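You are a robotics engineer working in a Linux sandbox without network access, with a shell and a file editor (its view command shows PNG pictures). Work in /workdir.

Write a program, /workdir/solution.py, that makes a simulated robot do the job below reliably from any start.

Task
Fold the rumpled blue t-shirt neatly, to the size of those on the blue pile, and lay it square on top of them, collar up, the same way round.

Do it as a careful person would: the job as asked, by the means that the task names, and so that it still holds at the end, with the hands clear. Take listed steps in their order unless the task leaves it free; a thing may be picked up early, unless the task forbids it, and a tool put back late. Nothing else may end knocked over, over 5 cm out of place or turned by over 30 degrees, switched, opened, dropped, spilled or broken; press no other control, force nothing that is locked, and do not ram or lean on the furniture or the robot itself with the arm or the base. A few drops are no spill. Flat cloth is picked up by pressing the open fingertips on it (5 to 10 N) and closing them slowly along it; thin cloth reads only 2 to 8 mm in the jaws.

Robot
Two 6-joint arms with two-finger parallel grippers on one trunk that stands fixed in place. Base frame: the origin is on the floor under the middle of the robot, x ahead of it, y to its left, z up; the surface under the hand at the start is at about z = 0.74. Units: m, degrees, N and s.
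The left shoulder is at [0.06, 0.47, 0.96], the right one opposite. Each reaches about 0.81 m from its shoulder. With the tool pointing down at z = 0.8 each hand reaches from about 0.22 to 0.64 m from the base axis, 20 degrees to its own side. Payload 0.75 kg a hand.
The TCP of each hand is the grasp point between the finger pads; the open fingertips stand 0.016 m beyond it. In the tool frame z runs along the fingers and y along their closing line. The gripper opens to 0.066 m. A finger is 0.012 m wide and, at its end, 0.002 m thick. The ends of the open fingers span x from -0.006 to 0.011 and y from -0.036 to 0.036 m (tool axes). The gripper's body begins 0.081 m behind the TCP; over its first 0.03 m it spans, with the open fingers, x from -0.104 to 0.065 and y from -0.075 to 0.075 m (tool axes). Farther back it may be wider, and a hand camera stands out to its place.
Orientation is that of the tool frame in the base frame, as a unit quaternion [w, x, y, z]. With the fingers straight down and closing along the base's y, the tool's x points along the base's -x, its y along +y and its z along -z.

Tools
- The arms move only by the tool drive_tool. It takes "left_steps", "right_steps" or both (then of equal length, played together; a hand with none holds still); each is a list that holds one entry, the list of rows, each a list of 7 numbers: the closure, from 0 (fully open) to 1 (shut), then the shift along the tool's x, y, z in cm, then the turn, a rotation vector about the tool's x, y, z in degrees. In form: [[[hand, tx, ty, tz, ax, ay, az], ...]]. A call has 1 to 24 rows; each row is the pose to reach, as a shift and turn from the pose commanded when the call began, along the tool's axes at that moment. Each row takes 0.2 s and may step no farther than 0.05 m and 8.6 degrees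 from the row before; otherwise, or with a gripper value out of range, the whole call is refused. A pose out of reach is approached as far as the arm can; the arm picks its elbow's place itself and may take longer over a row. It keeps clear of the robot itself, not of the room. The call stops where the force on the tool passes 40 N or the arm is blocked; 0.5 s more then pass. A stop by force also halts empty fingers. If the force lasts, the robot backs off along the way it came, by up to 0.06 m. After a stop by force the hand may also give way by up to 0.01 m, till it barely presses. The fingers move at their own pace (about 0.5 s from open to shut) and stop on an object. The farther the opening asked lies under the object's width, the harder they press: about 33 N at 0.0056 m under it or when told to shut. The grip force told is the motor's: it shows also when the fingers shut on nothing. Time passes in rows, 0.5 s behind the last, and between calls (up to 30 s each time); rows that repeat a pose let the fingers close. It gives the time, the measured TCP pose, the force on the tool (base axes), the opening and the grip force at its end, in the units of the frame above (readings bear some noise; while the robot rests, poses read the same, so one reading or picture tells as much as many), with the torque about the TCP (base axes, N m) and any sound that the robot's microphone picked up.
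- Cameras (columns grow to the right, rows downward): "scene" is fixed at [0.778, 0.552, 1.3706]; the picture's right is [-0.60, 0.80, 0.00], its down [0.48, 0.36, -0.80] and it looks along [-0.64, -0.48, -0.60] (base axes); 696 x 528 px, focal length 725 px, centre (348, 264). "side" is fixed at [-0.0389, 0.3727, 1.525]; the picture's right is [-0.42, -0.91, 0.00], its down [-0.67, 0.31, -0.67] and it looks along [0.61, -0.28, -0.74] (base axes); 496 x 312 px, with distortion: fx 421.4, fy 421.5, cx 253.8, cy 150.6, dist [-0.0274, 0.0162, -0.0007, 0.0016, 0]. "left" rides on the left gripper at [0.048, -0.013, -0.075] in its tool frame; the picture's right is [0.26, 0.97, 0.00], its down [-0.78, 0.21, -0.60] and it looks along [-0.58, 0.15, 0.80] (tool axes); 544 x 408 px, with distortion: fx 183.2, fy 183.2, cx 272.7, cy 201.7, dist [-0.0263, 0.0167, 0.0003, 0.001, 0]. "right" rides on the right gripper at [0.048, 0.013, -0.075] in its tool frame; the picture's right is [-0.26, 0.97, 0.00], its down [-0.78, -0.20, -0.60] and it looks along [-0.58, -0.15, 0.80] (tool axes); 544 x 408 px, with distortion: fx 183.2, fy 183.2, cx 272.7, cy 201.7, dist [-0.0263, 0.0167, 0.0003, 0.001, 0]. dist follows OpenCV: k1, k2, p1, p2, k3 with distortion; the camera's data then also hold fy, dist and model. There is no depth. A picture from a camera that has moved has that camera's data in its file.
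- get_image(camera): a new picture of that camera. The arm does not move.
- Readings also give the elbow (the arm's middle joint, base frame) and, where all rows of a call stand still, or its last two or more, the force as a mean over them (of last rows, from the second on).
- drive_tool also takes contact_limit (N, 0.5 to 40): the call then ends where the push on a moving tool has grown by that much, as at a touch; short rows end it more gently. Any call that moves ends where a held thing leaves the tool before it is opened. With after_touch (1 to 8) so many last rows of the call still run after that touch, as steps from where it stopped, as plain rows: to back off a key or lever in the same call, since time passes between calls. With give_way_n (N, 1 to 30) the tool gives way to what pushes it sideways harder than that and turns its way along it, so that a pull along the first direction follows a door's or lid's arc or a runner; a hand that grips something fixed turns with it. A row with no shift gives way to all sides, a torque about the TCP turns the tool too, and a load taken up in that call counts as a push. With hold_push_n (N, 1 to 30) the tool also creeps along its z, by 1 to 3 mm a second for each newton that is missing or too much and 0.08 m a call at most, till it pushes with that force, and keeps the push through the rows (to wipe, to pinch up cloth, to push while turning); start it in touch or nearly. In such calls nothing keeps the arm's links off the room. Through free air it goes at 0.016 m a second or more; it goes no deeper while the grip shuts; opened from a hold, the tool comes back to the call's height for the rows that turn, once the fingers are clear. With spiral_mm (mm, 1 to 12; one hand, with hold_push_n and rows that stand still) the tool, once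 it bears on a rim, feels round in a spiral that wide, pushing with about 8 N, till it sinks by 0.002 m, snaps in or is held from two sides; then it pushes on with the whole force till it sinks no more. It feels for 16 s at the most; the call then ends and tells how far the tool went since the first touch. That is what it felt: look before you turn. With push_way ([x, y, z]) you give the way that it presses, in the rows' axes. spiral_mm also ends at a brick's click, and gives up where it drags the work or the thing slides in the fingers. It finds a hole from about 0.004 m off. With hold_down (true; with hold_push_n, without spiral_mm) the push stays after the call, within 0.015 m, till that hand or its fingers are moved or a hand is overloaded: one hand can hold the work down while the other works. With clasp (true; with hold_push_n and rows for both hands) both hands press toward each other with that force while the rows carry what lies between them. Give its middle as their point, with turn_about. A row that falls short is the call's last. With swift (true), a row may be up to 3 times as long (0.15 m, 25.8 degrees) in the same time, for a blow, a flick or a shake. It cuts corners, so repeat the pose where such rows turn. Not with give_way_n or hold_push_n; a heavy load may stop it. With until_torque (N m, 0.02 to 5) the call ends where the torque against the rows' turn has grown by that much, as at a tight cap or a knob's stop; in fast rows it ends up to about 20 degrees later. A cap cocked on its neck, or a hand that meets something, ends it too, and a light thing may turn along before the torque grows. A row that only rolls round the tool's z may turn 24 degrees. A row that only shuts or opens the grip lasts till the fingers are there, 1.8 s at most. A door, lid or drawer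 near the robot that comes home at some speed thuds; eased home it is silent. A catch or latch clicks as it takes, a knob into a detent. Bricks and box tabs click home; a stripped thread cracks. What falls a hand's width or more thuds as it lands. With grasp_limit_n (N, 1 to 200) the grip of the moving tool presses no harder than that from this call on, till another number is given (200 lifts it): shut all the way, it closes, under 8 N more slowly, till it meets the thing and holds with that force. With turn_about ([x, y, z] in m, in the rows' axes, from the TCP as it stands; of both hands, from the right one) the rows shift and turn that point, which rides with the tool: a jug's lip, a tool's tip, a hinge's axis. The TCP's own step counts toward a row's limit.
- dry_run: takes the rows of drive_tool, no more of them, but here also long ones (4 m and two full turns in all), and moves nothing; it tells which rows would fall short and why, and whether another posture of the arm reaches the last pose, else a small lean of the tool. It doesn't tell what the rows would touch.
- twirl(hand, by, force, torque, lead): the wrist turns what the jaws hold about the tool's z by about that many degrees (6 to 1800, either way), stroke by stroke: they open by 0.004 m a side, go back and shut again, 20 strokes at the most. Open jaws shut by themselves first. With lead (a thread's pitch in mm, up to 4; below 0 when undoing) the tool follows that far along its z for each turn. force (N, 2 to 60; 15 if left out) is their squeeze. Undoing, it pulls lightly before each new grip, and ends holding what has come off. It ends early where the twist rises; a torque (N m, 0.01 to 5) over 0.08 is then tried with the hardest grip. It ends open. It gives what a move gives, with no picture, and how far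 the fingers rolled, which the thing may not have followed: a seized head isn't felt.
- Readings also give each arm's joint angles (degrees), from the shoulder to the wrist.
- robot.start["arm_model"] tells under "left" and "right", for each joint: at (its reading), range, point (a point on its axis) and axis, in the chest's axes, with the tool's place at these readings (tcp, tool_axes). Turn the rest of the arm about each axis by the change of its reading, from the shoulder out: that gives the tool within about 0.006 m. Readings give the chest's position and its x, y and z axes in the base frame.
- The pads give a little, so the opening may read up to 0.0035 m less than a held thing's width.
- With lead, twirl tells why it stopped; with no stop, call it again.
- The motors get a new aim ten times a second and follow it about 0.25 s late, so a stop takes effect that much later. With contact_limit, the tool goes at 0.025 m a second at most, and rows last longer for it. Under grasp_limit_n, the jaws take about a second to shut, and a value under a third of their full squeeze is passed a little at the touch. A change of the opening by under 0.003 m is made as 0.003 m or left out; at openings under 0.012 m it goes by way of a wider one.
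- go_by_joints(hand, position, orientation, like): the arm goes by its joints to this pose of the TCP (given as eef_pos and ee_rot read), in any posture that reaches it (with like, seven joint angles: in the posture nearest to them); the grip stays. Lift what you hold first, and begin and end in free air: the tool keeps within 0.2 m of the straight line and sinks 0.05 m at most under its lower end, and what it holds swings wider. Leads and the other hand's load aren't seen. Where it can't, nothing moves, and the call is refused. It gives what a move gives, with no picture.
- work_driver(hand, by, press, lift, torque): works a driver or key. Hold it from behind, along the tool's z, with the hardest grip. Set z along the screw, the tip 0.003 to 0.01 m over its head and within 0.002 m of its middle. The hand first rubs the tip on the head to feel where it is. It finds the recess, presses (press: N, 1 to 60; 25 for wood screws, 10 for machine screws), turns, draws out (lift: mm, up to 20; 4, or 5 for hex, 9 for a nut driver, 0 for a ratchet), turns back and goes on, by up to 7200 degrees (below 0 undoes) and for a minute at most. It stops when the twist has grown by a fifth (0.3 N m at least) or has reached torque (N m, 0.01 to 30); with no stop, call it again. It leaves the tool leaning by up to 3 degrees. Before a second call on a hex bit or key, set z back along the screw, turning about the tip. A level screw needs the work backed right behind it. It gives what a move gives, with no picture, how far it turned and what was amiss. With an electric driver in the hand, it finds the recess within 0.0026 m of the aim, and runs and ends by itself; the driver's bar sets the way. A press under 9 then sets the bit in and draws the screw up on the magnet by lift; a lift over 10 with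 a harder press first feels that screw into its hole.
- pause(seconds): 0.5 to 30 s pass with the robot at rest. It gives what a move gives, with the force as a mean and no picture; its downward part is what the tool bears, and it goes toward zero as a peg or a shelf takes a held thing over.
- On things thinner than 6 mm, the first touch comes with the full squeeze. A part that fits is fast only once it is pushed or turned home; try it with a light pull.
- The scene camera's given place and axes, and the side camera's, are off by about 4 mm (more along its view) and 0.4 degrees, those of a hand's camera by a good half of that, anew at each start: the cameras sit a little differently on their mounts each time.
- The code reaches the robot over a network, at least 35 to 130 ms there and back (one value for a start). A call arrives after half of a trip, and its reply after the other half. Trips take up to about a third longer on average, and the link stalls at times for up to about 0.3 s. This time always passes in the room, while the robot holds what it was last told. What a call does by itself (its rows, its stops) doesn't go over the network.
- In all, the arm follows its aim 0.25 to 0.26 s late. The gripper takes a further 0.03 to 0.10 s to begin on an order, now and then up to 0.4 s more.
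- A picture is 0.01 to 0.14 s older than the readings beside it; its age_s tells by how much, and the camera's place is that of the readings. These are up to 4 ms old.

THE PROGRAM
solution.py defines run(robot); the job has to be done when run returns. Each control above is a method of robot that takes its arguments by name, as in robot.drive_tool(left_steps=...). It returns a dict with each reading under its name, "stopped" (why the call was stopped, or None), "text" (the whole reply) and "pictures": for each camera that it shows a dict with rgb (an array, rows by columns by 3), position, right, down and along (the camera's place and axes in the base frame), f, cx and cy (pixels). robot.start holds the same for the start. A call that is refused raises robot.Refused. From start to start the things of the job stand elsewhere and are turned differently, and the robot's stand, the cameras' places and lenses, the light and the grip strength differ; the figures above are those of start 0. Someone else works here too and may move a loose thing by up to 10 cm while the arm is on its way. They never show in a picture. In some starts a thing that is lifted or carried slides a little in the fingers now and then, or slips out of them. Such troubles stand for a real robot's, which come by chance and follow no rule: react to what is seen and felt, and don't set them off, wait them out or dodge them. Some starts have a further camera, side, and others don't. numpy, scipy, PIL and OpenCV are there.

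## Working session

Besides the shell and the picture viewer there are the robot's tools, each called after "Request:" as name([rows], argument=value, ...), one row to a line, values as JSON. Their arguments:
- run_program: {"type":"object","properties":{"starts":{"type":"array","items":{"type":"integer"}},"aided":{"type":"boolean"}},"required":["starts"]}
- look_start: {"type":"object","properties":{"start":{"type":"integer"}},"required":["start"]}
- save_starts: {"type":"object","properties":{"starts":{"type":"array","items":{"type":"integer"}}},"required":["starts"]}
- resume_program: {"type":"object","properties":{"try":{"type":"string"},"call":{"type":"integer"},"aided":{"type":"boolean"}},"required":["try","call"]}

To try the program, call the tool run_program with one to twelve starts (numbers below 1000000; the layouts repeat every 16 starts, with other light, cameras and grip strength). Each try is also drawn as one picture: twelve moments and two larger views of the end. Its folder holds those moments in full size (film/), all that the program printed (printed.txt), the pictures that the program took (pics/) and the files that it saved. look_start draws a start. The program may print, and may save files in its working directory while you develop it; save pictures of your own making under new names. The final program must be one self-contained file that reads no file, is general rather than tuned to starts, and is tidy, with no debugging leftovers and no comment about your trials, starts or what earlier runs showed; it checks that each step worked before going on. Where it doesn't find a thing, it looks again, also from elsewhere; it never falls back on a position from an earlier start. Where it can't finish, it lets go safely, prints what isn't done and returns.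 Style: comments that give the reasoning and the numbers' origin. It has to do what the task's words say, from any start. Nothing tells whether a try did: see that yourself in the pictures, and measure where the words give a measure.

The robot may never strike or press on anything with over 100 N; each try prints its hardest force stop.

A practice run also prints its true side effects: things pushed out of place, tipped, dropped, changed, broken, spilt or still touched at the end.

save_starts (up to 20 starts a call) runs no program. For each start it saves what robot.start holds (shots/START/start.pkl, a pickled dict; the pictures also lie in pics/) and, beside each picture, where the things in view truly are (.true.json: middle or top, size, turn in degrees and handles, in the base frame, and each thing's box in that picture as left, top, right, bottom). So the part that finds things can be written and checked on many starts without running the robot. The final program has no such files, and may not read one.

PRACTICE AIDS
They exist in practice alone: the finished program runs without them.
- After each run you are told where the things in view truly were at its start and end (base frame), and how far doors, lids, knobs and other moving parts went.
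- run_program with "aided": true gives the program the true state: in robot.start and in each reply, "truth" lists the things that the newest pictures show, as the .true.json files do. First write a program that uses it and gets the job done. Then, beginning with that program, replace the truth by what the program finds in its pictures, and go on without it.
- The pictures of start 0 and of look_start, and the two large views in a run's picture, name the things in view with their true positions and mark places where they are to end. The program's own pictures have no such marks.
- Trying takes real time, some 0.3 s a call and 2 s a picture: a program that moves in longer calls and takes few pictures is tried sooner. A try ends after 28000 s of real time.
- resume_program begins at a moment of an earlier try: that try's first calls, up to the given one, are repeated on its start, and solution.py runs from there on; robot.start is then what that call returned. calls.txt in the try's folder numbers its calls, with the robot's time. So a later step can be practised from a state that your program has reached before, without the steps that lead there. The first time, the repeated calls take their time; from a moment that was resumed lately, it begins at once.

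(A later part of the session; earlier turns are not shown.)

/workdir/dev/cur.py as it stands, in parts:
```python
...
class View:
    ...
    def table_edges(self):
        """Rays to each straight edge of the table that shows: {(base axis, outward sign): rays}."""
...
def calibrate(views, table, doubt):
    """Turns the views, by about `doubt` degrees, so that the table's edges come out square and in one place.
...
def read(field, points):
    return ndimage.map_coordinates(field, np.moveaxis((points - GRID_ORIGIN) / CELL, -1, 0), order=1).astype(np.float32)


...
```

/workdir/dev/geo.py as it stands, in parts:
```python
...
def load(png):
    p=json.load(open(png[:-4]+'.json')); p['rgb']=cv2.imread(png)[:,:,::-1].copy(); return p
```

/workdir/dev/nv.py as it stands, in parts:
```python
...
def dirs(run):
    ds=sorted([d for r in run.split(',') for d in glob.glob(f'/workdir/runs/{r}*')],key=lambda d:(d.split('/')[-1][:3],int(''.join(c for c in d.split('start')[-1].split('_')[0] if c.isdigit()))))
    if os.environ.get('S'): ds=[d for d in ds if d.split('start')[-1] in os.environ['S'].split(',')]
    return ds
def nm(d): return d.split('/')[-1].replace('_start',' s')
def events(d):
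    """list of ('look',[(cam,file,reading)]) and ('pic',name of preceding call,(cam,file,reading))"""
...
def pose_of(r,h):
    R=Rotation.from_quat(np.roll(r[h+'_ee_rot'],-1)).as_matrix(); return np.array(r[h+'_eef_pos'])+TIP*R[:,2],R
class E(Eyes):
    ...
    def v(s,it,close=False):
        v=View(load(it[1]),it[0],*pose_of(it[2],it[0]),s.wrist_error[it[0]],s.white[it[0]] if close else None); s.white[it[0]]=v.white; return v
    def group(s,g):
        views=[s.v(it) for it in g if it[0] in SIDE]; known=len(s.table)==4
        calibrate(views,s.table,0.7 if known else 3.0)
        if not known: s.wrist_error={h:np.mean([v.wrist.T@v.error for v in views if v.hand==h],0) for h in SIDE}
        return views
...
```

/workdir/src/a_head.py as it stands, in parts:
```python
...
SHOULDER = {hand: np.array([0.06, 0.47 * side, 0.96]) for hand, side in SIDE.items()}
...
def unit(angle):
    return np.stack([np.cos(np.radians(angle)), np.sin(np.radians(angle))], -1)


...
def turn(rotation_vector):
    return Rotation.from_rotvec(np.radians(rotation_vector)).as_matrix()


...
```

View /workdir/dev/v.png

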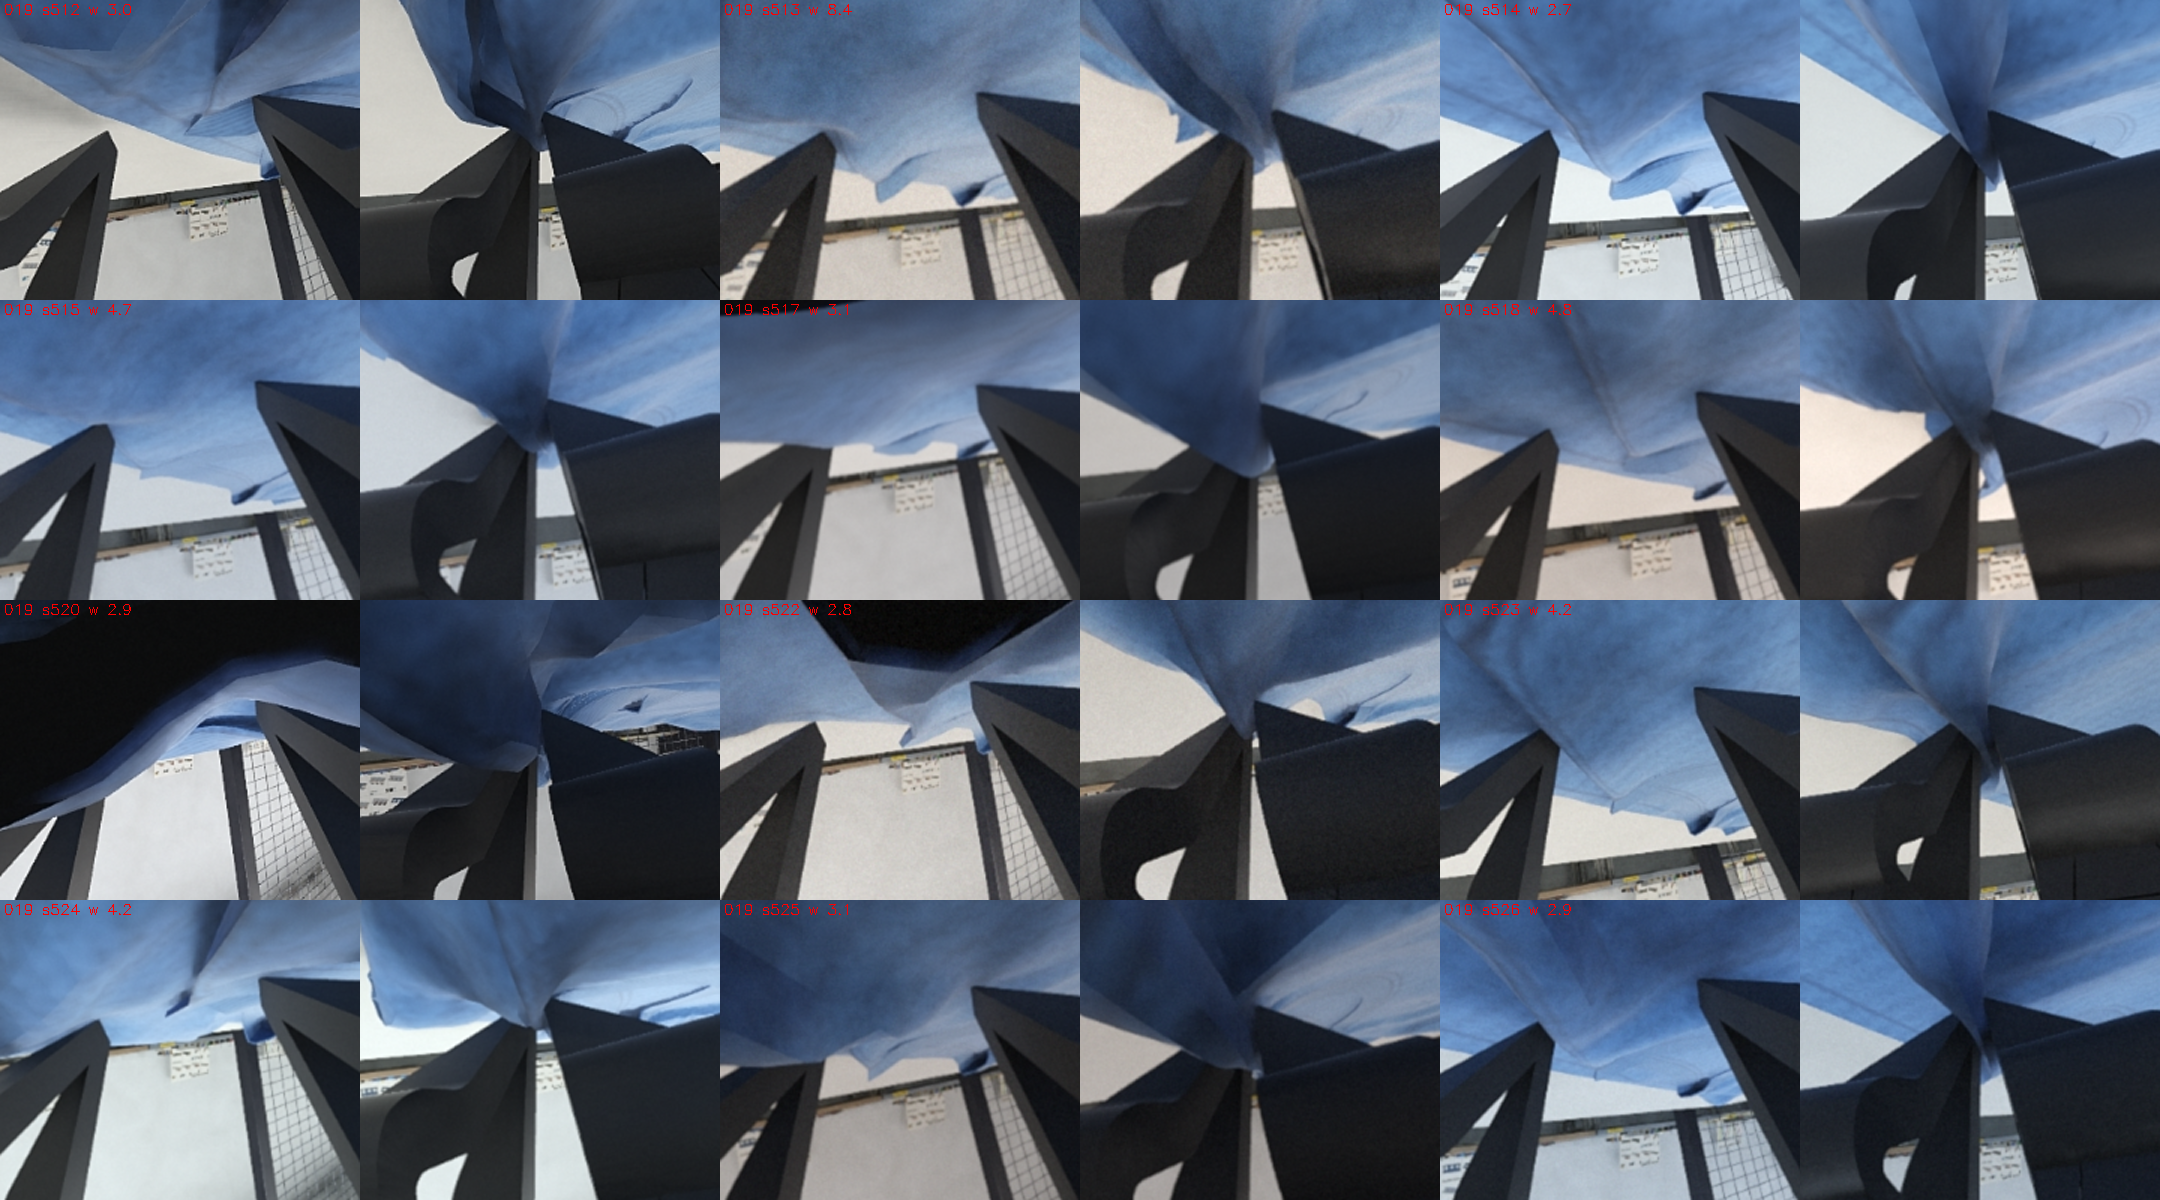

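```bash
cd /workdir && cat > dev/t8.py <<'EOF'
exec(open('/workdir/dev/nv.py').read())
import re,copy
np.set_printoptions(precision=3,suppress=True,linewidth=250,legacy='1.25')
LOST={402,403,405,414,514,517,520,525,526}
ims=[]
for d in dirs(sys.argv[1]):
    ev=events(d); e=E(); L=[g for k,g in ev if k=='look' and g]; e.group(L[0]); lg=pickle.load(open(d+'/log.pkl','rb'))
    n=[x[0] for x in lg if x[1]=='lay_on_pile'][0] if 0 else None
    t=open(d+'/dbg.txt').read(); n=int(re.findall(r'\nspan .*\n\[(\d+)',t)[-1])
    pics=[g[0] for k,g in ev if k=='pinch' and g[0][0]=='right' and g[0][3]<n]; pre=pics[-1]; hov=pics[-2]
    sv=[g for g in L if g[0][3]<n and len(g)>=4][-1]; V=e.group(sv)
    out=[]
    for it in (hov,pre):
        tip,ax=pose_of(it[2],'right'); v=e.v(it,True); e0=v.error.copy(); ed=v.table_edges()
        sg=np.sign(ax[:2,1]@unit(-45))
        t0=np.degrees(np.arcsin((turn(e0)@ax)[2,1]))*sg
        if ed:
            calibrate([v],dict(e.table),3.0)
        t1=np.degrees(np.arcsin((turn(v.error)@ax)[2,1]))*sg
        out+=[round(np.degrees(np.arcsin(ax[2,1]))*sg,1),round(t0,1),round(t1,1),list(ed),v.error-e0]
    sh=[x for x in lg if x[1]=='shut' and pre[3]<x[0]<n][0][2]; tp,ax2=pose_of(sh,'right')
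    s=int(d.split('start')[-1])
    print(nm(d),'LOST' if s in LOST else 'held','lean %.0f dist %.3f'%(np.degrees(np.arccos(-ax[2,2])),np.linalg.norm(tip[:2]-SHOULDER['right'][:2])),'werr',e.wrist_error['right'].round(1),'outer-high: read/wrist/edge',*out[:3],'|',*out[5:8],out[9].round(1),'shut z %.3f tilt %.1f moved'%(tp[2],np.degrees(np.arcsin(ax2[2,1]))*sg),(tp-tip)[:2],'w',sh['right_gripper_width'])
EOF
python dev/t8.py 018,019
```

```text
018 s400 held lean 40 dist 0.712 werr [-2.   2.6 -2.3] outer-high: read/wrist/edge 0.1 -0.2 -0.9 | -0.1 -0.2 -0.2 [0. 0. 0.] shut z 0.754 tilt -0.1 moved [-0.     0.004] w 0.0044
018 s401 held lean 37 dist 0.703 werr [-0.  -1.9 -1.7] outer-high: read/wrist/edge -0.0 1.1 1.4 | 0.1 1.1 1.1 [0. 0. 0.] shut z 0.745 tilt -0.2 moved [0.002 0.004] w 0.0036
018 s402 LOST lean 54 dist 0.727 werr [-0.8 -1.1 -3.4] outer-high: read/wrist/edge -0.0 2.0 1.9 | -0.4 1.9 1.6 [0.  0.4 0. ] shut z 0.750 tilt 0.0 moved [0.002 0.003] w 0.003
018 s403 LOST lean 33 dist 0.693 werr [-0.9 -2.8  2.7] outer-high: read/wrist/edge 0.1 -2.2 -3.1 | 0.1 -2.2 -2.2 [0. 0. 0.] shut z 0.741 tilt -0.4 moved [0.004 0.006] w 0.0021
018 s404 held lean 39 dist 0.707 werr [-1.1 -3.1  2.3] outer-high: read/wrist/edge 0.1 -2.3 -1.4 | 0.1 -2.3 1.4 [-0.7 -4.8  0.2] shut z 0.742 tilt -0.1 moved [0.003 0.008] w 0.0062
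018 s405 LOST lean 31 dist 0.689 werr [-0.8 -1.8 -1.5] outer-high: read/wrist/edge 0.0 0.1 0.7 | 0.2 0.3 0.9 [-0.3 -0.5  0.1] shut z 0.746 tilt -0.2 moved [0.001 0.009] w 0.0044
018 s407 held lean 37 dist 0.704 werr [-2.8  1.6  1.8] outer-high: read/wrist/edge 0.1 -3.2 -3.2 | -0.1 -3.4 -3.4 [0. 0. 0.] shut z 0.752 tilt -0.3 moved [-0.002  0.009] w 0.0056
018 s409 held lean 36 dist 0.701 werr [-1.1 -0.8  4.9] outer-high: read/wrist/edge -0.1 -3.9 -3.9 | -0.0 -3.8 -3.6 [ 0.2 -0.6 -0. ] shut z 0.745 tilt -0.3 moved [0.   0.01] w 0.0034
018 s410 held lean 56 dist 0.741 werr [ 2.   1.3 -1.6] outer-high: read/wrist/edge 0.1 2.6 2.7 | -0.5 1.9 2.1 [-0.4  0.3  0. ] shut z 0.756 tilt -0.0 moved [0.001 0.003] w 0.0035
018 s413 held lean 40 dist 0.709 werr [-1.8 -1.4  1.4] outer-high: read/wrist/edge 0.2 -2.1 -0.4 | -0.0 -2.3 1.3 [-1.2 -4.1  0.2] shut z 0.747 tilt -0.2 moved [0.001 0.009] w 0.0044
018 s414 LOST lean 44 dist 0.717 werr [ 2.1 -0.4  1. ] outer-high: read/wrist/edge 0.1 1.0 1.3 | -0.3 0.5 -0.2 [ 2.7 -2.2 -0.2] shut z 0.751 tilt -0.3 moved [0.001 0.007] w 0.0038
018 s415 held lean 43 dist 0.716 werr [-1.1  1.1 -0. ] outer-high: read/wrist/edge -0.1 -1.0 -1.5 | -0.2 -1.0 -1.0 [0. 0. 0.] shut z 0.751 tilt -0.2 moved [-0.001  0.01 ] w 0.0033
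019 s512 held lean 48 dist 0.721 werr [-1.6  2.8 -2.4] outer-high: read/wrist/edge 0.1 1.0 -0.3 | -0.3 0.3 -0.8 [ 0.6  1.  -0. ] shut z 0.756 tilt -0.1 moved [-0.001  0.003] w 0.0033
019 s513 held lean 37 dist 0.706 werr [-0.  -2.5 -1.6] outer-high: read/wrist/edge -0.0 1.0 1.0 | 0.1 1.1 1.1 [0. 0. 0.] shut z 0.746 tilt -0.3 moved [0.002 0.008] w 0.0087
019 s514 LOST lean 37 dist 0.705 werr [-0.  -0.9 -3.5] outer-high: read/wrist/edge -0.1 1.9 1.5 | 0.2 2.3 1.9 [ 0.3  0.3 -0. ] shut z 0.749 tilt -0.2 moved [-0.001  0.009] w 0.0027
019 s515 held lean 35 dist 0.698 werr [-1.  -3.1  2.2] outer-high: read/wrist/edge -0.1 -2.3 1.4 | 0.1 -2.0 -2.0 [0. 0. 0.] shut z 0.743 tilt -0.1 moved [0.003 0.006] w 0.0047
019 s517 LOST lean 49 dist 0.722 werr [-0.4 -1.6 -1.5] outer-high: read/wrist/edge -0.1 0.7 0.8 | -0.0 0.9 1.0 [ 0.  -0.2 -0. ] shut z 0.747 tilt -0.3 moved [-0.002  0.01 ] w 0.0031
019 s518 held lean 39 dist 0.710 werr [-3.6  1.6 -3. ] outer-high: read/wrist/edge 0.2 -0.6 -1.9 | -0.1 -1.0 -1.0 [0. 0. 0.] shut z 0.750 tilt -0.1 moved [-0.002  0.007] w 0.0048
019 s520 LOST lean 61 dist 0.756 werr [ 3.6  1.5 -2. ] outer-high: read/wrist/edge 0.1 3.9 3.9 | -0.4 3.1 3.1 [0. 0. 0.] shut z 0.760 tilt -0.4 moved [-0.  0.] w 0.0548
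019 s522 held lean 56 dist 0.734 werr [ 1.8  1.  -1.5] outer-high: read/wrist/edge 0.2 2.5 2.7 | -0.2 2.1 2.3 [-0.5  0.3  0. ] shut z 0.756 tilt -0.4 moved [0.001 0.003] w 0.0028
019 s523 held lean 30 dist 0.689 werr [-4.6 -0.8  0.7] outer-high: read/wrist/edge 0.0 -4.2 -4.2 | 0.1 -4.2 -4.2 [0. 0. 0.] shut z 0.746 tilt -0.1 moved [0.002 0.007] w 0.0043
019 s524 held lean 59 dist 0.750 werr [ 3.6  1.2 -1.6] outer-high: read/wrist/edge -0.1 3.2 3.2 | -0.6 2.7 3.6 [-1.  -0.2  0.1] shut z 0.756 tilt -0.0 moved [0.001 0.001] w 0.0042
019 s525 LOST lean 47 dist 0.719 werr [-1.5 -1.1  1.7] outer-high: read/wrist/edge 0.1 -2.1 -2.1 | 0.0 -2.2 -2.2 [0. 0. 0.] shut z 0.748 tilt -0.2 moved [0.002 0.008] w 0.0077
019 s526 LOST lean 39 dist 0.710 werr [2.  0.2 1.2] outer-high: read/wrist/edge -0.0 0.8 1.1 | -0.0 0.8 0.8 [0. 0. 0.] shut z 0.750 tilt -0.3 moved [0.001 0.006] w 0.0029
```

```bash
cd /workdir; wc -l src/*; cat src/a_head.py; cat src/b_arms.py
```

```text
   97 src/a_head.py
  196 src/b_arms.py
    3 src/build.sh
  276 src/c_see.py
  128 src/d_pile.py
  332 src/e_job.py
   59 src/z_debug.py
 1091 total
"""Folds the rumpled blue t-shirt and lays it on the blue pile.

Cloth is shaped here by hanging it from two grips and laying it down, as its own weight smooths it:

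1. Lifted by a hem corner and a sleeve, the shirt is drawn out flat, which lays the other shoulder open.
2. Hung by both shoulders, it is laid down hem first and doubled back: it is folded in half, front up.
3. The pile is pushed round, since the left hand does not reach it where it stands.
4. Hung by the fold (its "foot"), the shirt drops its collar open and gets the pile's length.
5. Hung by the line of its right-hand fold, it is laid on the pile with both sides doubled under.
6. The pile is pushed back to its place.

Before each step the hand cameras look at the table, and what they show decides which step is due.
Units are metres and degrees. "Tip" is the point between the fingertips.
"""
from collections import namedtuple
from contextlib import suppress
from itertools import product

import cv2
import numpy as np
from scipy import ndimage
from scipy.optimize import least_squares
from scipy.spatial.transform import Rotation
from scipy.stats import theilslopes

# The robot and the table, from the task's figures.
TABLE_Z = 0.74
SIDE = {'left': 1, 'right': -1}
SHOULDER = {hand: np.array([0.06, 0.47 * side, 0.96]) for hand, side in SIDE.items()}
TIP = 0.016                 # from the TCP to the fingertips
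FULL_GAP = 0.066
UPPER_ARM, FOREARM, HAND = 0.306, 0.300, 0.216      # from the arm model; HAND ends at the tips
STRETCH = 0.80              # the three in line, less what keeps the elbow off its stop
ELBOW, STRAIGHT = 3, 13     # the elbow's place among the joints, and its reading when about straight
NEAREST_X = 0.275           # nearer than this, a hand on the table meets the robot's platform

# The flat shirt as measured from above: (up, left) from the middle between the two tips of its collar.
SHIRT_LENGTH, SHIRT_WIDTH = 0.672, 0.494
NECKLINE = np.array([(-0.023, 0.0), (-0.019, 0.04), (0.0, 0.07), (-0.019, 0.10), (-0.054, 0.20), (-0.125, 0.38)])
PRINT = np.array([(-0.141, 0.0), (-0.23, 0.0565), (-0.23, -0.0565), (-0.141, 0.0)])    # the yellow triangle
PACK_LENGTH = 0.341         # 0.013 m under the pile's, so that the hem just shows beyond the shoulders
SHOULDER_GRIP = -0.125      # the pinch gathers cloth from farther out, so the fold comes to lie at the pile's half width
FOOT_GRIP = 0.21            # the fold is held so far to each side, 0.04 m inside the shirt's edges
CLOTH_Z = TABLE_Z + 0.005
PILE_HALF, PILE_TOP = np.array([0.177, 0.137]), 0.78      # half the pile's length and width

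# The grid of all views from above; it covers the table with a margin.
CELL = 0.002
GRID_ORIGIN = np.array([0.10, -0.64])
GRID = GRID_ORIGIN + CELL * np.moveaxis(np.indices((450, 720)), 0, -1)


class Setback(Exception):
    """A step has not worked; a fresh look may show how to go on."""


# ---------------------------------------------------------------------------------------------- geometry

def unit(angle):
    return np.stack([np.cos(np.radians(angle)), np.sin(np.radians(angle))], -1)


def heading(vector):
    return float(np.degrees(np.arctan2(vector[1], vector[0])))


def spin(vectors, angle):
    vectors, (cos, sin) = np.asarray(vectors, float), np.moveaxis(unit(angle), -1, 0)
    return np.stack([cos * vectors[..., 0] - sin * vectors[..., 1], sin * vectors[..., 0] + cos * vectors[..., 1]], -1)


def turn(rotation_vector):
    return Rotation.from_rotvec(np.radians(rotation_vector)).as_matrix()


def rotation_vector(matrix):
    return np.degrees(Rotation.from_matrix(matrix).as_rotvec())


def raised(points, z):
    points = np.asarray(points, float)
    return np.concatenate([points, np.full(points.shape[:-1] + (1,), z)], -1)


class Frame:
    """A place and a heading on the table. For a shirt, `up` points to the collar and `left` to the left of that."""

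    def __init__(self, origin, angle):
        self.origin, self.angle = np.array(origin, float), float(angle)

    def at(self, up, left):
        return self.origin + spin(np.stack(np.broadcast_arrays(up, left), -1), self.angle)

    def own(self, points):
        return spin(points - self.origin, -self.angle)


# -------------------------------------------------------------------------------------------------- arms

# A waypoint; a part left out stays as it is. `rows` is the least number of 0.2 s rows taken to get there.
Way = namedtuple('Way', 'tip axes gap rows', defaults=(None, None, None, 1))


def both(stages):
    """Each hand's waypoints, from stages that hold one for each hand."""
    stages = list(stages)
    return {hand: [stage[hand] for stage in stages] for hand in SIDE}


def tool(yaw, lean=0, toward=None):
    """Tool axes: fingers down and closing across `yaw`, then leaned to point `toward` a heading."""
    x, y = unit(yaw if toward is None else toward)
    return turn([lean * y, -lean * x, 0]) @ turn([0, 0, yaw]) @ np.diag([-1.0, 1.0, -1.0])


def bearing(hand, point):
    return heading(np.asarray(point)[:2] - SHOULDER[hand][:2])


def slack(hand, tip, pointing):
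    """The room left to the arm's limits for each way of pointing: degrees of a joint, or 2 mm steps of stretch."""
    wrist = tip - HAND * pointing - SHOULDER[hand]
    out, far = np.linalg.norm(wrist[:, :2], axis=1), np.linalg.norm(wrist, axis=1)
    bend = np.arccos(np.clip((UPPER_ARM ** 2 + far ** 2 - FOREARM ** 2) / (2 * UPPER_ARM * far), -1, 1))
    upper = np.arctan2(out, wrist[:, 2]) - bend
    elbow = UPPER_ARM * np.c_[wrist[:, :2] * (np.sin(upper) / out)[:, None], np.cos(upper)]
    pitch = np.arccos(np.clip(np.sum((wrist - elbow) * pointing, 1) / FOREARM, -1, 1))
    # The upper arm stops 81 degrees from the vertical, the wrist 126 degrees from the forearm's line.
    return np.minimum.reduce([(0.6 - far) * 500, 81.3 - np.degrees(upper), 126 - np.degrees(pitch)])


def reaching(hand, tip, axes, toward=None, room=5):
    """The axes leaned outward (or `toward` a heading) no more than the arm needs to get there."""
    x, y = unit(bearing(hand, tip) if toward is None else toward)
    leaned = turn(np.arange(110)[:, None] * [y, -x, 0]) @ axes
    return leaned[np.argmax(np.minimum(slack(hand, np.asarray(tip), leaned[:, :, 2]), room))]


def pinching(hand, spot, yaw, lean):
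    """Tool axes for a pinch, leaned only about the closing line, so that both fingertips meet the table.

    Where that lean does not reach the spot, the hand is first turned toward the arm's own line.
    """
    tip, aside = raised(spot, TABLE_Z - 0.015), (bearing(hand, spot) - yaw + 90) % 180 - 90
    for turned in yaw + aside * np.linspace(0, 1, 16):
        toward = turned if unit(bearing(hand, spot) - turned)[0] > 0 else turned + 180
        axes = reaching(hand, tip, tool(turned, lean, toward), toward, room=3)
        if slack(hand, tip, axes[None, :, 2])[0] >= (3 if axes[2, 2] < -0.85 else np.inf):
            break
    return axes


class Arms:
    """Drives the hands by tip poses in the base frame and watches that they keep what they hold."""

    def __init__(self, robot):
        self.robot, self.reading = robot, robot.start
        self.aim = {hand: self.pose(hand) for hand in SIDE}
        self.gap = {hand: min(self.width(hand), FULL_GAP) for hand in SIDE}
        self.holding = set()
        self.adrift = set()     # hands whose commanded pose is known only roughly, after a stop or a press

    def pose(self, hand):
        axes = Rotation.from_quat(np.roll(self.reading[hand + '_ee_rot'], -1)).as_matrix()
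        return np.array(self.reading[hand + '_eef_pos']) + TIP * axes[:, 2], axes

    def tip(self, hand):
        return self.pose(hand)[0]

    def width(self, hand):
        return self.reading[hand + '_gripper_width']

    def joints(self, hand):
        return list(self.reading[hand + '_joint angles'])

    def lag(self, hand):
        """How far the soft joints have left the tip from its aim."""
        return np.clip(self.tip(hand) - self.aim[hand][0], -0.04, 0.04)

    def empty(self, hand):
        return self.width(hand) < 0.0003    # even a single squeezed layer of cloth reads more

    def clear(self, hand):
        """A waypoint that takes the hand up, clear of what lies on the table."""
        return Way(np.maximum(self.aim[hand][0], [-1, -1, TABLE_Z + 0.14]))

    def drive(self, paths, **options):
        """One call with rows of (tip, axes, gap) for each hand. Tells whether all rows were run."""
        steps = {}
        for hand, path in paths.items():
            start, start_axes = self.aim[hand]
            steps[hand + '_steps'] = [[
                np.r_[np.clip(1 - gap / FULL_GAP, 0, 1),
                      100 * start_axes.T @ (tip - start - TIP * (axes - start_axes)[:, 2]),
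                      rotation_vector(start_axes.T @ axes)].tolist() for tip, axes, gap in path]]
        try:
            self.reading = self.robot.drive_tool(**steps, **options)
        except self.robot.Refused as refusal:
            raise Setback(str(refusal)) from None
        stopped = self.reading['stopped'] or ''
        whole = not stopped and 'out of reach' not in self.reading['text']
        for hand, path in paths.items():
            self.aim[hand] = path[-1][:2] if whole else self.pose(hand)
            self.gap[hand] = path[-1][2]
            if options or not whole or self.joints(hand)[ELBOW] < STRAIGHT:
                self.adrift.add(hand)
        lost = {hand for hand in self.holding if self.empty(hand)}
        if lost:
            self.holding -= lost
            raise Setback('the shirt has left the %s hand' % ' and the '.join(sorted(lost)))
        if stopped and not options and 'left the tool' not in stopped:     # that is also told of cloth shifting in the jaws
            raise Setback(stopped)
        return whole

    def rows(self, ways, step, offset, lean):
        """Straight rows through the waypoints, within the limits of 0.05 m and 8.6 degrees a row."""
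        paths = {hand: [(*self.aim[hand], self.gap[hand])] for hand in ways}
        for stage in zip(*ways.values()):
            ends, count = {}, 1
            for hand, way in zip(ways, stage):
                tip, axes, gap = paths[hand][-1]
                goal = tip if way.tip is None else np.array(way.tip) - offset * self.lag(hand)
                arm = goal - SHOULDER[hand]
                goal = SHOULDER[hand] + arm * min(1, STRETCH / np.linalg.norm(arm))
                goal_axes = axes if way.axes is None else way.axes
                if lean and way.tip is not None:
                    goal_axes = reaching(hand, goal, goal_axes)
                swing = rotation_vector(axes.T @ goal_axes)
                ends[hand] = goal - tip, swing, 0 if way.gap is None else way.gap - gap
                count = max(count, way.rows, np.linalg.norm(goal - tip) / step, np.linalg.norm(swing) / 8)
            for hand, (shift, swing, opening) in ends.items():
                tip, axes, gap = paths[hand][-1]
                paths[hand] += [(tip + share * shift, axes @ turn(share * swing), gap + share * opening)
                                for share in np.linspace(0, 1, int(np.ceil(count)) + 1)[1:]]
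        return {hand: path[1:] for hand, path in paths.items()}

    def move(self, ways, step=0.045, offset=False, lean=True):
        """Runs the hands together through their waypoints; with `offset` they aim off by their present lag."""
        for hand in self.adrift & set(ways):
            if self.tip(hand)[2] > TABLE_Z + 0.02:
                self.anchor(hand)
        paths = self.rows(ways, step, offset, lean)
        for first in range(0, max(map(len, paths.values()), default=0), 24):
            part = {hand: path[first:first + 24] for hand, path in paths.items()}
            if self.drive(part):
                continue
            rest = self.rows({hand: [Way(*path[-1])] for hand, path in part.items()}, step, False, False)
            self.drive({hand: path[:24] for hand, path in rest.items()})
            for hand, path in part.items():
                if np.linalg.norm(self.aim[hand][0] - path[-1][0]) > 0.03:
                    raise Setback('the %s hand does not reach its place' % hand)
                if first + 24 < len(paths[hand]):
                    self.aim[hand] = path[-1][:2]

    def follow(self, ways, step=0.025):
        """Like move, but truer: joint friction keeps its sign along a path, so each leg makes up for the last one's lag."""
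        for stage in zip(*ways.values()):
            self.move({hand: [way] for hand, way in zip(ways, stage)}, step, offset=True)

    def anchor(self, hand):
        """Makes the commanded pose known again: rows are relative to it, while this call is absolute.

        It also bends an elbow back that has passed through straight, from where rows would not get on.
        """
        (tip, axes), like = self.aim[hand], self.joints(hand)
        if like[ELBOW] < STRAIGHT:
            like[ELBOW], tip = 45, tip + 0.02 * (SHOULDER[hand] - tip)
        with suppress(self.robot.Refused):
            self.reading = self.robot.go_by_joints(hand=hand, position=(tip - TIP * axes[:, 2]).tolist(), like=like,
                                                   orientation=np.roll(Rotation.from_matrix(axes).as_quat(), 1).tolist())
            self.aim[hand] = tip, axes
            self.adrift.discard(hand)

    def close_on_table(self, hands, rows):
        """Presses the open fingertips down with 6 N (the task advises 5 to 10) and shuts them over so many rows."""
        down = np.mean([-self.aim[hand][1][2] for hand in hands], 0)
        paths = self.rows({hand: [Way(rows=5), Way(gap=0, rows=rows)] for hand in hands}, 1, False, False)
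        if self.drive(paths, hold_push_n=6, push_way=(down / np.linalg.norm(down)).tolist()):
            for hand in hands:      # the press has taken the aim some 14 mm under the table
                tip, axes = self.aim[hand]
                self.aim[hand] = np.r_[tip[:2], self.tip(hand)[2] - 0.014], axes
        else:                       # the call was stopped midway: an aim under the table keeps up the press
            self.gap.update({hand: max(self.width(hand) - 0.01, 0) for hand in hands})
            self.move({hand: [Way(np.r_[self.aim[hand][0][:2], min(self.tip(hand)[2], CLOTH_Z) - 0.006], gap=0, rows=3)]
                       for hand in hands}, lean=False)

    def release(self, away):
        """Opens the hands just enough to free the cloth, then takes each up and by its (x, y) away."""
        self.holding -= set(away)
        self.move({hand: [Way(gap=0.03), Way(self.aim[hand][0] + [*shift, 0.025], rows=2),
                          Way(self.aim[hand][0] + [*shift, 0.115])] for hand, shift in away.items()})
```

```bash
cd /workdir; cat src/c_see.py
```

```text
# ------------------------------------------------------------------------------------------------ seeing

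class View:
    """A hand camera's picture, sorted into cloth, print and what the fingers hide.

    The hand truly points some degrees from where it is read. `error` is that turn about the TCP; it stays
    nearly the same in the axes of the wrist (the tool without its roll), so one look helps the next.
    """

    def __init__(self, picture, hand, tip, axes, wrist_error, white=None):
        self.hand = hand
        self.place = np.array(picture['position'], float)
        self.axes = np.array([picture['right'], picture['down'], picture['along']], float).T
        self.lens = np.array([[picture['f'], 0, picture['cx']],
                              [0, picture.get('fy', picture['f']), picture['cy']], [0, 0, 1]], float)
        self.dist = np.array(picture.get('dist', [0] * 5), float)
        self.pivot = tip - TIP * axes[:, 2]
        forward = np.cross([*unit(bearing(hand, tip - HAND * axes[:, 2]) + 90), 0], axes[:, 2])
        forward /= np.linalg.norm(forward)
        self.wrist = np.array([forward, np.cross(axes[:, 2], forward), axes[:, 2]]).T
        self.error = self.wrist @ wrist_error
        self.rgb = cv2.GaussianBlur(picture['rgb'].astype(np.float32), (0, 0), 0.8) + 1
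        self.white = self.table_colour() if white is None else white
        self.sort_pixels()

    def pose(self, error=None):
        fix = turn(self.error if error is None else error)
        return self.pivot + fix @ (self.place - self.pivot), fix @ self.axes

    def rays(self, pixels):
        flat = cv2.undistortPoints(np.array(pixels, np.float64).reshape(-1, 1, 2), self.lens, self.dist)[:, 0]
        return raised(flat, 1.0)

    def on_table(self, rays):
        place, axes = self.pose()
        way = rays @ axes.T
        return place[:2] + way[:, :2] * ((TABLE_Z - place[2]) / np.minimum(way[:, 2], -1e-3))[:, None]

    def project(self, points):
        """Pixels by OpenCV's lens model; points far outside the field of view land off the picture."""
        place, axes = self.pose()
        local = (points - place) @ axes
        x, y = (local[..., i] / np.maximum(local[..., 2], 1e-6) for i in (0, 1))
        r2 = np.minimum(x * x + y * y, 5)
        k1, k2, p1, p2, k3 = self.dist
        k = 1 + r2 * (k1 + r2 * (k2 + r2 * k3))
        u = (x * k + 2 * p1 * x * y + p2 * (r2 + 2 * x * x)) * self.lens[0, 0] + self.lens[0, 2]
        v = (y * k + p1 * (r2 + 2 * y * y) + 2 * p2 * x * y) * self.lens[1, 1] + self.lens[1, 2]
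        return np.where((r2 < 5)[..., None], np.stack([u, v], -1), -99).astype(np.float32)

    def sample(self, image, points):
        return cv2.remap(image.astype(np.float32), self.project(points), None, cv2.INTER_LINEAR)

    def table_colour(self):
        """The white table gives the camera's brightness and colour cast."""
        seen = self.sample(self.rgb, raised(GRID[100:375:5, 95:595:5], TABLE_Z)).reshape(-1, 3)
        seen = seen[seen.min(1) > 0.5]
        level = seen.min(1)
        return np.median(seen[level >= 0.85 * np.percentile(level, 95)], 0)

    def sort_pixels(self):
        red, green, blue = np.moveaxis(self.rgb / self.white, -1, 0)
        self.light = (red + green + blue) / 3
        self.blueness = (blue - red) / (blue + red)     # 0 on the table, about 0.3 on the shirts
        self.print = (self.blueness < -0.15) & (green > 0.6)
        # The black fingers rise from the picture's lower edge to a wedge about its middle.
        dark = ndimage.binary_opening((blue < 0.42) & ((self.blueness < 0.22) | (blue < 0.2)), np.ones((5, 5)))
        v, u = np.indices(red.shape)
        side, down = np.abs(u - self.lens[0, 2]) / self.lens[0, 0], (v - self.lens[1, 2]) / self.lens[1, 1]
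        dark &= down > np.maximum(-0.32 + 0.2 * side, 2.0 * (side - 0.95))
        self.hidden = ndimage.binary_dilation(np.maximum.accumulate(dark, 0), iterations=4)
        self.cloth = ((self.blueness > 0.15) | self.print) & ~self.hidden

    def rim_pixels(self):
        """Sub-pixel points where the plain table top ends, and the directions in which it gets brighter."""
        level = np.log(cv2.GaussianBlur(self.light, (0, 0), 1.0))
        du, dv = (cv2.Sobel(level, cv2.CV_32F, *order) / 8 for order in ((1, 0), (0, 1)))
        slope = np.hypot(du, dv)
        taken = ndimage.binary_dilation(self.cloth, iterations=4) | self.hidden
        plain = (np.abs(self.blueness) < 0.08) & (self.light > 0.6) & ~taken
        bright = slope[plain & (self.light > 0.85)]
        grain = max(0.008, 3.5 * np.median(bright)) if len(bright) else 0.008
        labels, _ = ndimage.label(ndimage.binary_opening(plain & (slope < grain), np.ones((3, 3))))
        u, v = self.project(raised(GRID[140:350:5, 120:570:5], TABLE_Z)).reshape(-1, 2).astype(int).T
        inside = (u >= 0) & (v >= 0) & (u < level.shape[1]) & (v < level.shape[0])
        votes = np.bincount(labels[v[inside], u[inside]], minlength=1)
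        top = np.isin(labels, [label for label in np.nonzero(votes >= 8)[0] if label])
        v, u = np.nonzero((slope > grain) & ~taken & ndimage.binary_dilation(top, iterations=7))
        pixels, here = np.c_[u, v].astype(float), slope[v, u]
        inward = np.c_[du[v, u], dv[v, u]] / here[:, None]

        def at(image, steps):
            return ndimage.map_coordinates(image, (pixels + steps * inward)[:, ::-1].T, order=1)
        ahead, behind = at(slope, 1), at(slope, -1)
        keep = (here > ahead) & (here >= behind) & (np.maximum(at(top * 1.0, 5), at(top * 1.0, 8)) > 0.5)
        peak = 0.5 * (ahead - behind) / np.maximum(2 * here - ahead - behind, 1e-9)
        return (pixels + inward * peak[:, None])[keep], inward[keep]

    def table_edges(self):
        """Rays to each straight edge of the table that shows: {(base axis, outward sign): rays}."""
        pixels, inward = self.rim_pixels()
        if len(pixels) < 30:
            return {}
        rays = self.rays(pixels)
        spots = self.on_table(rays)
        normals = spin(self.on_table(self.rays(pixels + spin(inward, 90))) - spots, 90)
        normals *= (np.sign(np.sum(normals * (spots - self.on_table(self.rays(pixels + inward))), 1))
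                    / (np.linalg.norm(normals, axis=1) + 1e-9))[:, None]
        edges, chance = {}, np.random.default_rng(0)
        for axis, sign, low, high in ((0, -1, 0.1, 0.42), (0, 1, 0.72, 1.3), (1, -1, -0.95, -0.35), (1, 1, 0.45, 1.0)):
            chosen = rays[(sign * normals[:, axis] > 0.9) & (spots[:, axis] > low) & (spots[:, axis] < high)]
            if len(chosen) >= 30:       # the line through two of them that most others lie on
                lines = np.cross(*chosen[chance.integers(len(chosen), size=(2, 300))])
                lines /= np.linalg.norm(lines[:, :2], axis=1)[:, None] + 1e-12
                near = (np.abs(lines @ chosen.T) * self.lens[0, 0] < 0.8) & (np.abs(lines).sum(1) > 0.5)[:, None]
                best = near[np.argmax(near.sum(1))]
                if best.sum() >= 30:
                    edges[axis, sign] = chosen[best]
        return edges


def calibrate(views, table, doubt):
    """Turns the views, by about `doubt` degrees, so that the table's edges come out square and in one place.

    `table` holds the edges' coordinates; those that it lacks are found along the way.
    """
    edges = [view.table_edges() for view in views]
    pairs = [(index, side) for index, found in enumerate(edges) for side in found]
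    new = sorted({side for _, side in pairs} - set(table))
    prior = np.concatenate([view.error for view in views])

    def misfit(values, index, side):
        """Pixels between the edge as seen and as it should show."""
        where = table[side] if side in table else values[len(prior) + new.index(side)]
        place, axes = views[index].pose(values[3 * index:3 * index + 3])
        line = np.cross([where, where, TABLE_Z] - place, np.eye(3)[1 - side[0]]) @ axes
        return edges[index][side][::3] @ line / np.linalg.norm(line[:2]) * views[index].lens[0, 0]

    def misfits(values):
        return np.concatenate([(values[:len(prior)] - prior) / doubt] + [misfit(values, *pair) for pair in pairs])

    first = np.r_[prior, [np.median(np.concatenate([view.on_table(found[side])[:, side[0]]
                                                    for view, found in zip(views, edges) if side in found]))
                          for side in new]]
    while True:
        values = least_squares(misfits, first, loss='soft_l1').x
        spread = [np.sqrt(np.mean(misfit(values, *pair) ** 2)) for pair in pairs]
        if max(spread, default=0) < 3:
            break
        pairs.pop(int(np.argmax(spread)))       # that line was something else in the room
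    for index, view in enumerate(views):
        view.error = values[3 * index:3 * index + 3]
    table.update(zip(new, values[len(prior):]))


class Plan:
    """The table from above, true for things at height z.

    `cloth` and `print` are +1 on these, -1 beside them and 0 where no view shows the table.
    """

    def __init__(self, views, z, table):
        points, total, weight = raised(GRID, z), 0, 1e-9
        for view in views:
            seen = view.sample(np.dstack([view.cloth, view.print, ~view.hidden]), points)
            way = points - view.pose()[0]
            # Steep views count most, as a wrong height or tilt shifts them least.
            share = (way[..., 2] ** 2 / np.sum(way ** 2, -1)) ** 3
            share *= np.minimum(ndimage.distance_transform_edt(seen[..., 2] > 0.99) / 10, 1)
            total, weight = total + share[..., None] * (2 * seen[..., :2] - 1), weight + share
        # Blue things beyond the table are none of the job; cloth may hang a little over the near edges.
        inside = ((GRID > [table[0, -1] - 0.02, table[1, -1] - 0.03]) & (GRID < [table[0, 1] - 0.03, table[1, 1]])).all(-1)
        self.cloth, self.print = np.where(inside, np.moveaxis(total, -1, 0) / weight, -1)


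def read(field, points):
    return ndimage.map_coordinates(field, np.moveaxis((points - GRID_ORIGIN) / CELL, -1, 0), order=1).astype(np.float32)


def window(field, frame, low, high):
    """The field in a frame's own axes, between two corners given in cells."""
    return read(field, frame.at(*CELL * np.mgrid[low[0]:high[0] + 1, low[1]:high[1] + 1]))


def locate(field, line, guess, reach, swing, depth=0.016):
    """Fits an outline, the thing on its left, within `reach` and `swing` of a guess.

    Gives the frame and the score: 1 if the field is +1 for `depth` inside the line and -1 as far outside.
    """
    low, high = np.floor((line.min(0) - depth) / CELL).astype(int), np.ceil((line.max(0) + depth) / CELL).astype(int)
    cells = CELL * np.moveaxis(np.mgrid[low[0]:high[0] + 1, low[1]:high[1] + 1], 0, -1)
    pattern, nearest = np.zeros(cells.shape[:2], np.float32), np.full(cells.shape[:2], depth)
    for start, end in zip(line, line[1:]):
        along, across = np.moveaxis(Frame(start, heading(end - start)).own(cells), -1, 0)
        beside = (along >= 0) & (along <= np.linalg.norm(end - start)) & (np.abs(across) < nearest)
        pattern[beside], nearest[beside] = np.clip(across[beside] / CELL, -1, 1), np.abs(across[beside])

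    def best(frame, margin):
        scores = cv2.matchTemplate(window(field, frame, low - margin, high + margin), pattern, cv2.TM_CCORR)
        cell = np.unravel_index(np.argmax(scores), scores.shape)
        return Frame(frame.at(*CELL * (np.array(cell) - margin)), frame.angle), scores.max() / np.abs(pattern).sum()

    frame, _ = max((best(Frame(guess.origin, guess.angle + angle), round(reach / CELL))
                    for angle in np.linspace(-swing, swing, swing + 1)), key=lambda found: found[1])
    return max((best(Frame(frame.origin, frame.angle + angle), 5) for angle in np.linspace(-2, 2, 9)),
               key=lambda found: found[1])


def drift(plan, close, spot):
    """The shift that takes the plan round a spot to where a close view shows it, and how well they then agree."""
    radius, margin = np.array([45, 45]), 15     # cells: 9 cm are compared, at shifts of up to 3 cm
    near = np.exp(-np.sum((CELL * np.mgrid[-45:46, -45:46]) ** 2, 0) / (2 * 0.035 ** 2))
    seen = window(close.cloth, Frame(spot, 0), -radius, radius) * near.astype(np.float32)
    expected = window(plan.cloth, Frame(spot, 0), -radius - margin, radius + margin)
    agreement = 1 + (cv2.matchTemplate(expected, seen, cv2.TM_CCORR)
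                     - cv2.matchTemplate(np.abs(expected), np.abs(seen), cv2.TM_CCORR)) / (np.abs(seen).sum() + 1e-9)
    shifts = -CELL * np.moveaxis(np.mgrid[-margin:margin + 1, -margin:margin + 1], 0, -1)
    # Along a straight edge all shifts agree alike; a small toll on their length picks the shortest.
    cell = np.unravel_index(np.argmax(agreement - 40 * np.sum(shifts ** 2, -1)), agreement.shape)
    return shifts[cell], agreement[cell]


def patches(mask):
    """The connected parts of a mask that are large enough for a shirt, largest first."""
    labels, _ = ndimage.label(ndimage.binary_fill_holes(ndimage.binary_opening(mask, iterations=2)))
    areas = np.bincount(labels.ravel()) * CELL ** 2
    return [labels == label for label in np.argsort(-areas) if label and areas[label] > 0.02]


def extreme(points, angle):
    reach = points @ unit(angle)
    return points[reach > reach.max() - 0.002].mean(0)


class Eyes:
    """Takes the hand cameras round the table."""

    # Two places for each hand (tip, axes) whose views together hold the whole table and its four edges.
    POSTS = {'left': [([0.36, 0.33, 1.13], tool(-15)), ([0.45, 0.30, 1.20], tool(-15, 20, 0))],
             'right': [([0.36, -0.14, 1.10], tool(15, 5, 50)), ([0.45, -0.14, 1.18], tool(15, 24, 25))]}

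    def __init__(self, arms):
        self.arms = arms
        self.table = {}
        self.wrist_error = {hand: np.zeros(3) for hand in SIDE}
        self.white = {}

    def view(self, hand, white=None):
        picture = self.arms.robot.get_image(camera=hand)['pictures'][hand]
        view = View(picture, hand, *self.arms.pose(hand), self.wrist_error[hand], white)
        self.white[hand] = view.white
        return view

    def close_up(self, hand):
        """A plan from low over the cloth, where too little of the table may show to give its colour."""
        return self.plan([self.view(hand, self.white[hand])], CLOTH_Z)

    def survey(self, posts=None):
        """Views from each post in turn. The fingers are shut, as they then hide least."""
        posts, arms, views = posts or self.POSTS, self.arms, []
        for stage in zip(*posts.values()):
            arms.move({hand: [arms.clear(hand), Way(tip, axes, 0)] for hand, (tip, axes) in zip(posts, stage)})
            views += [self.view(hand) for hand in posts]
        known = len(self.table) == 4
        calibrate(views, self.table, 0.7 if known else 3.0)
        if len(self.table) < 4:
            raise Setback("the table's edges were not all seen")
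        if not known:
            self.wrist_error = {hand: np.mean([view.wrist.T @ view.error for view in views if view.hand == hand], 0)
                                for hand in SIDE}
        return views

    def plan(self, views, z):
        return Plan(views, z, self.table)
```

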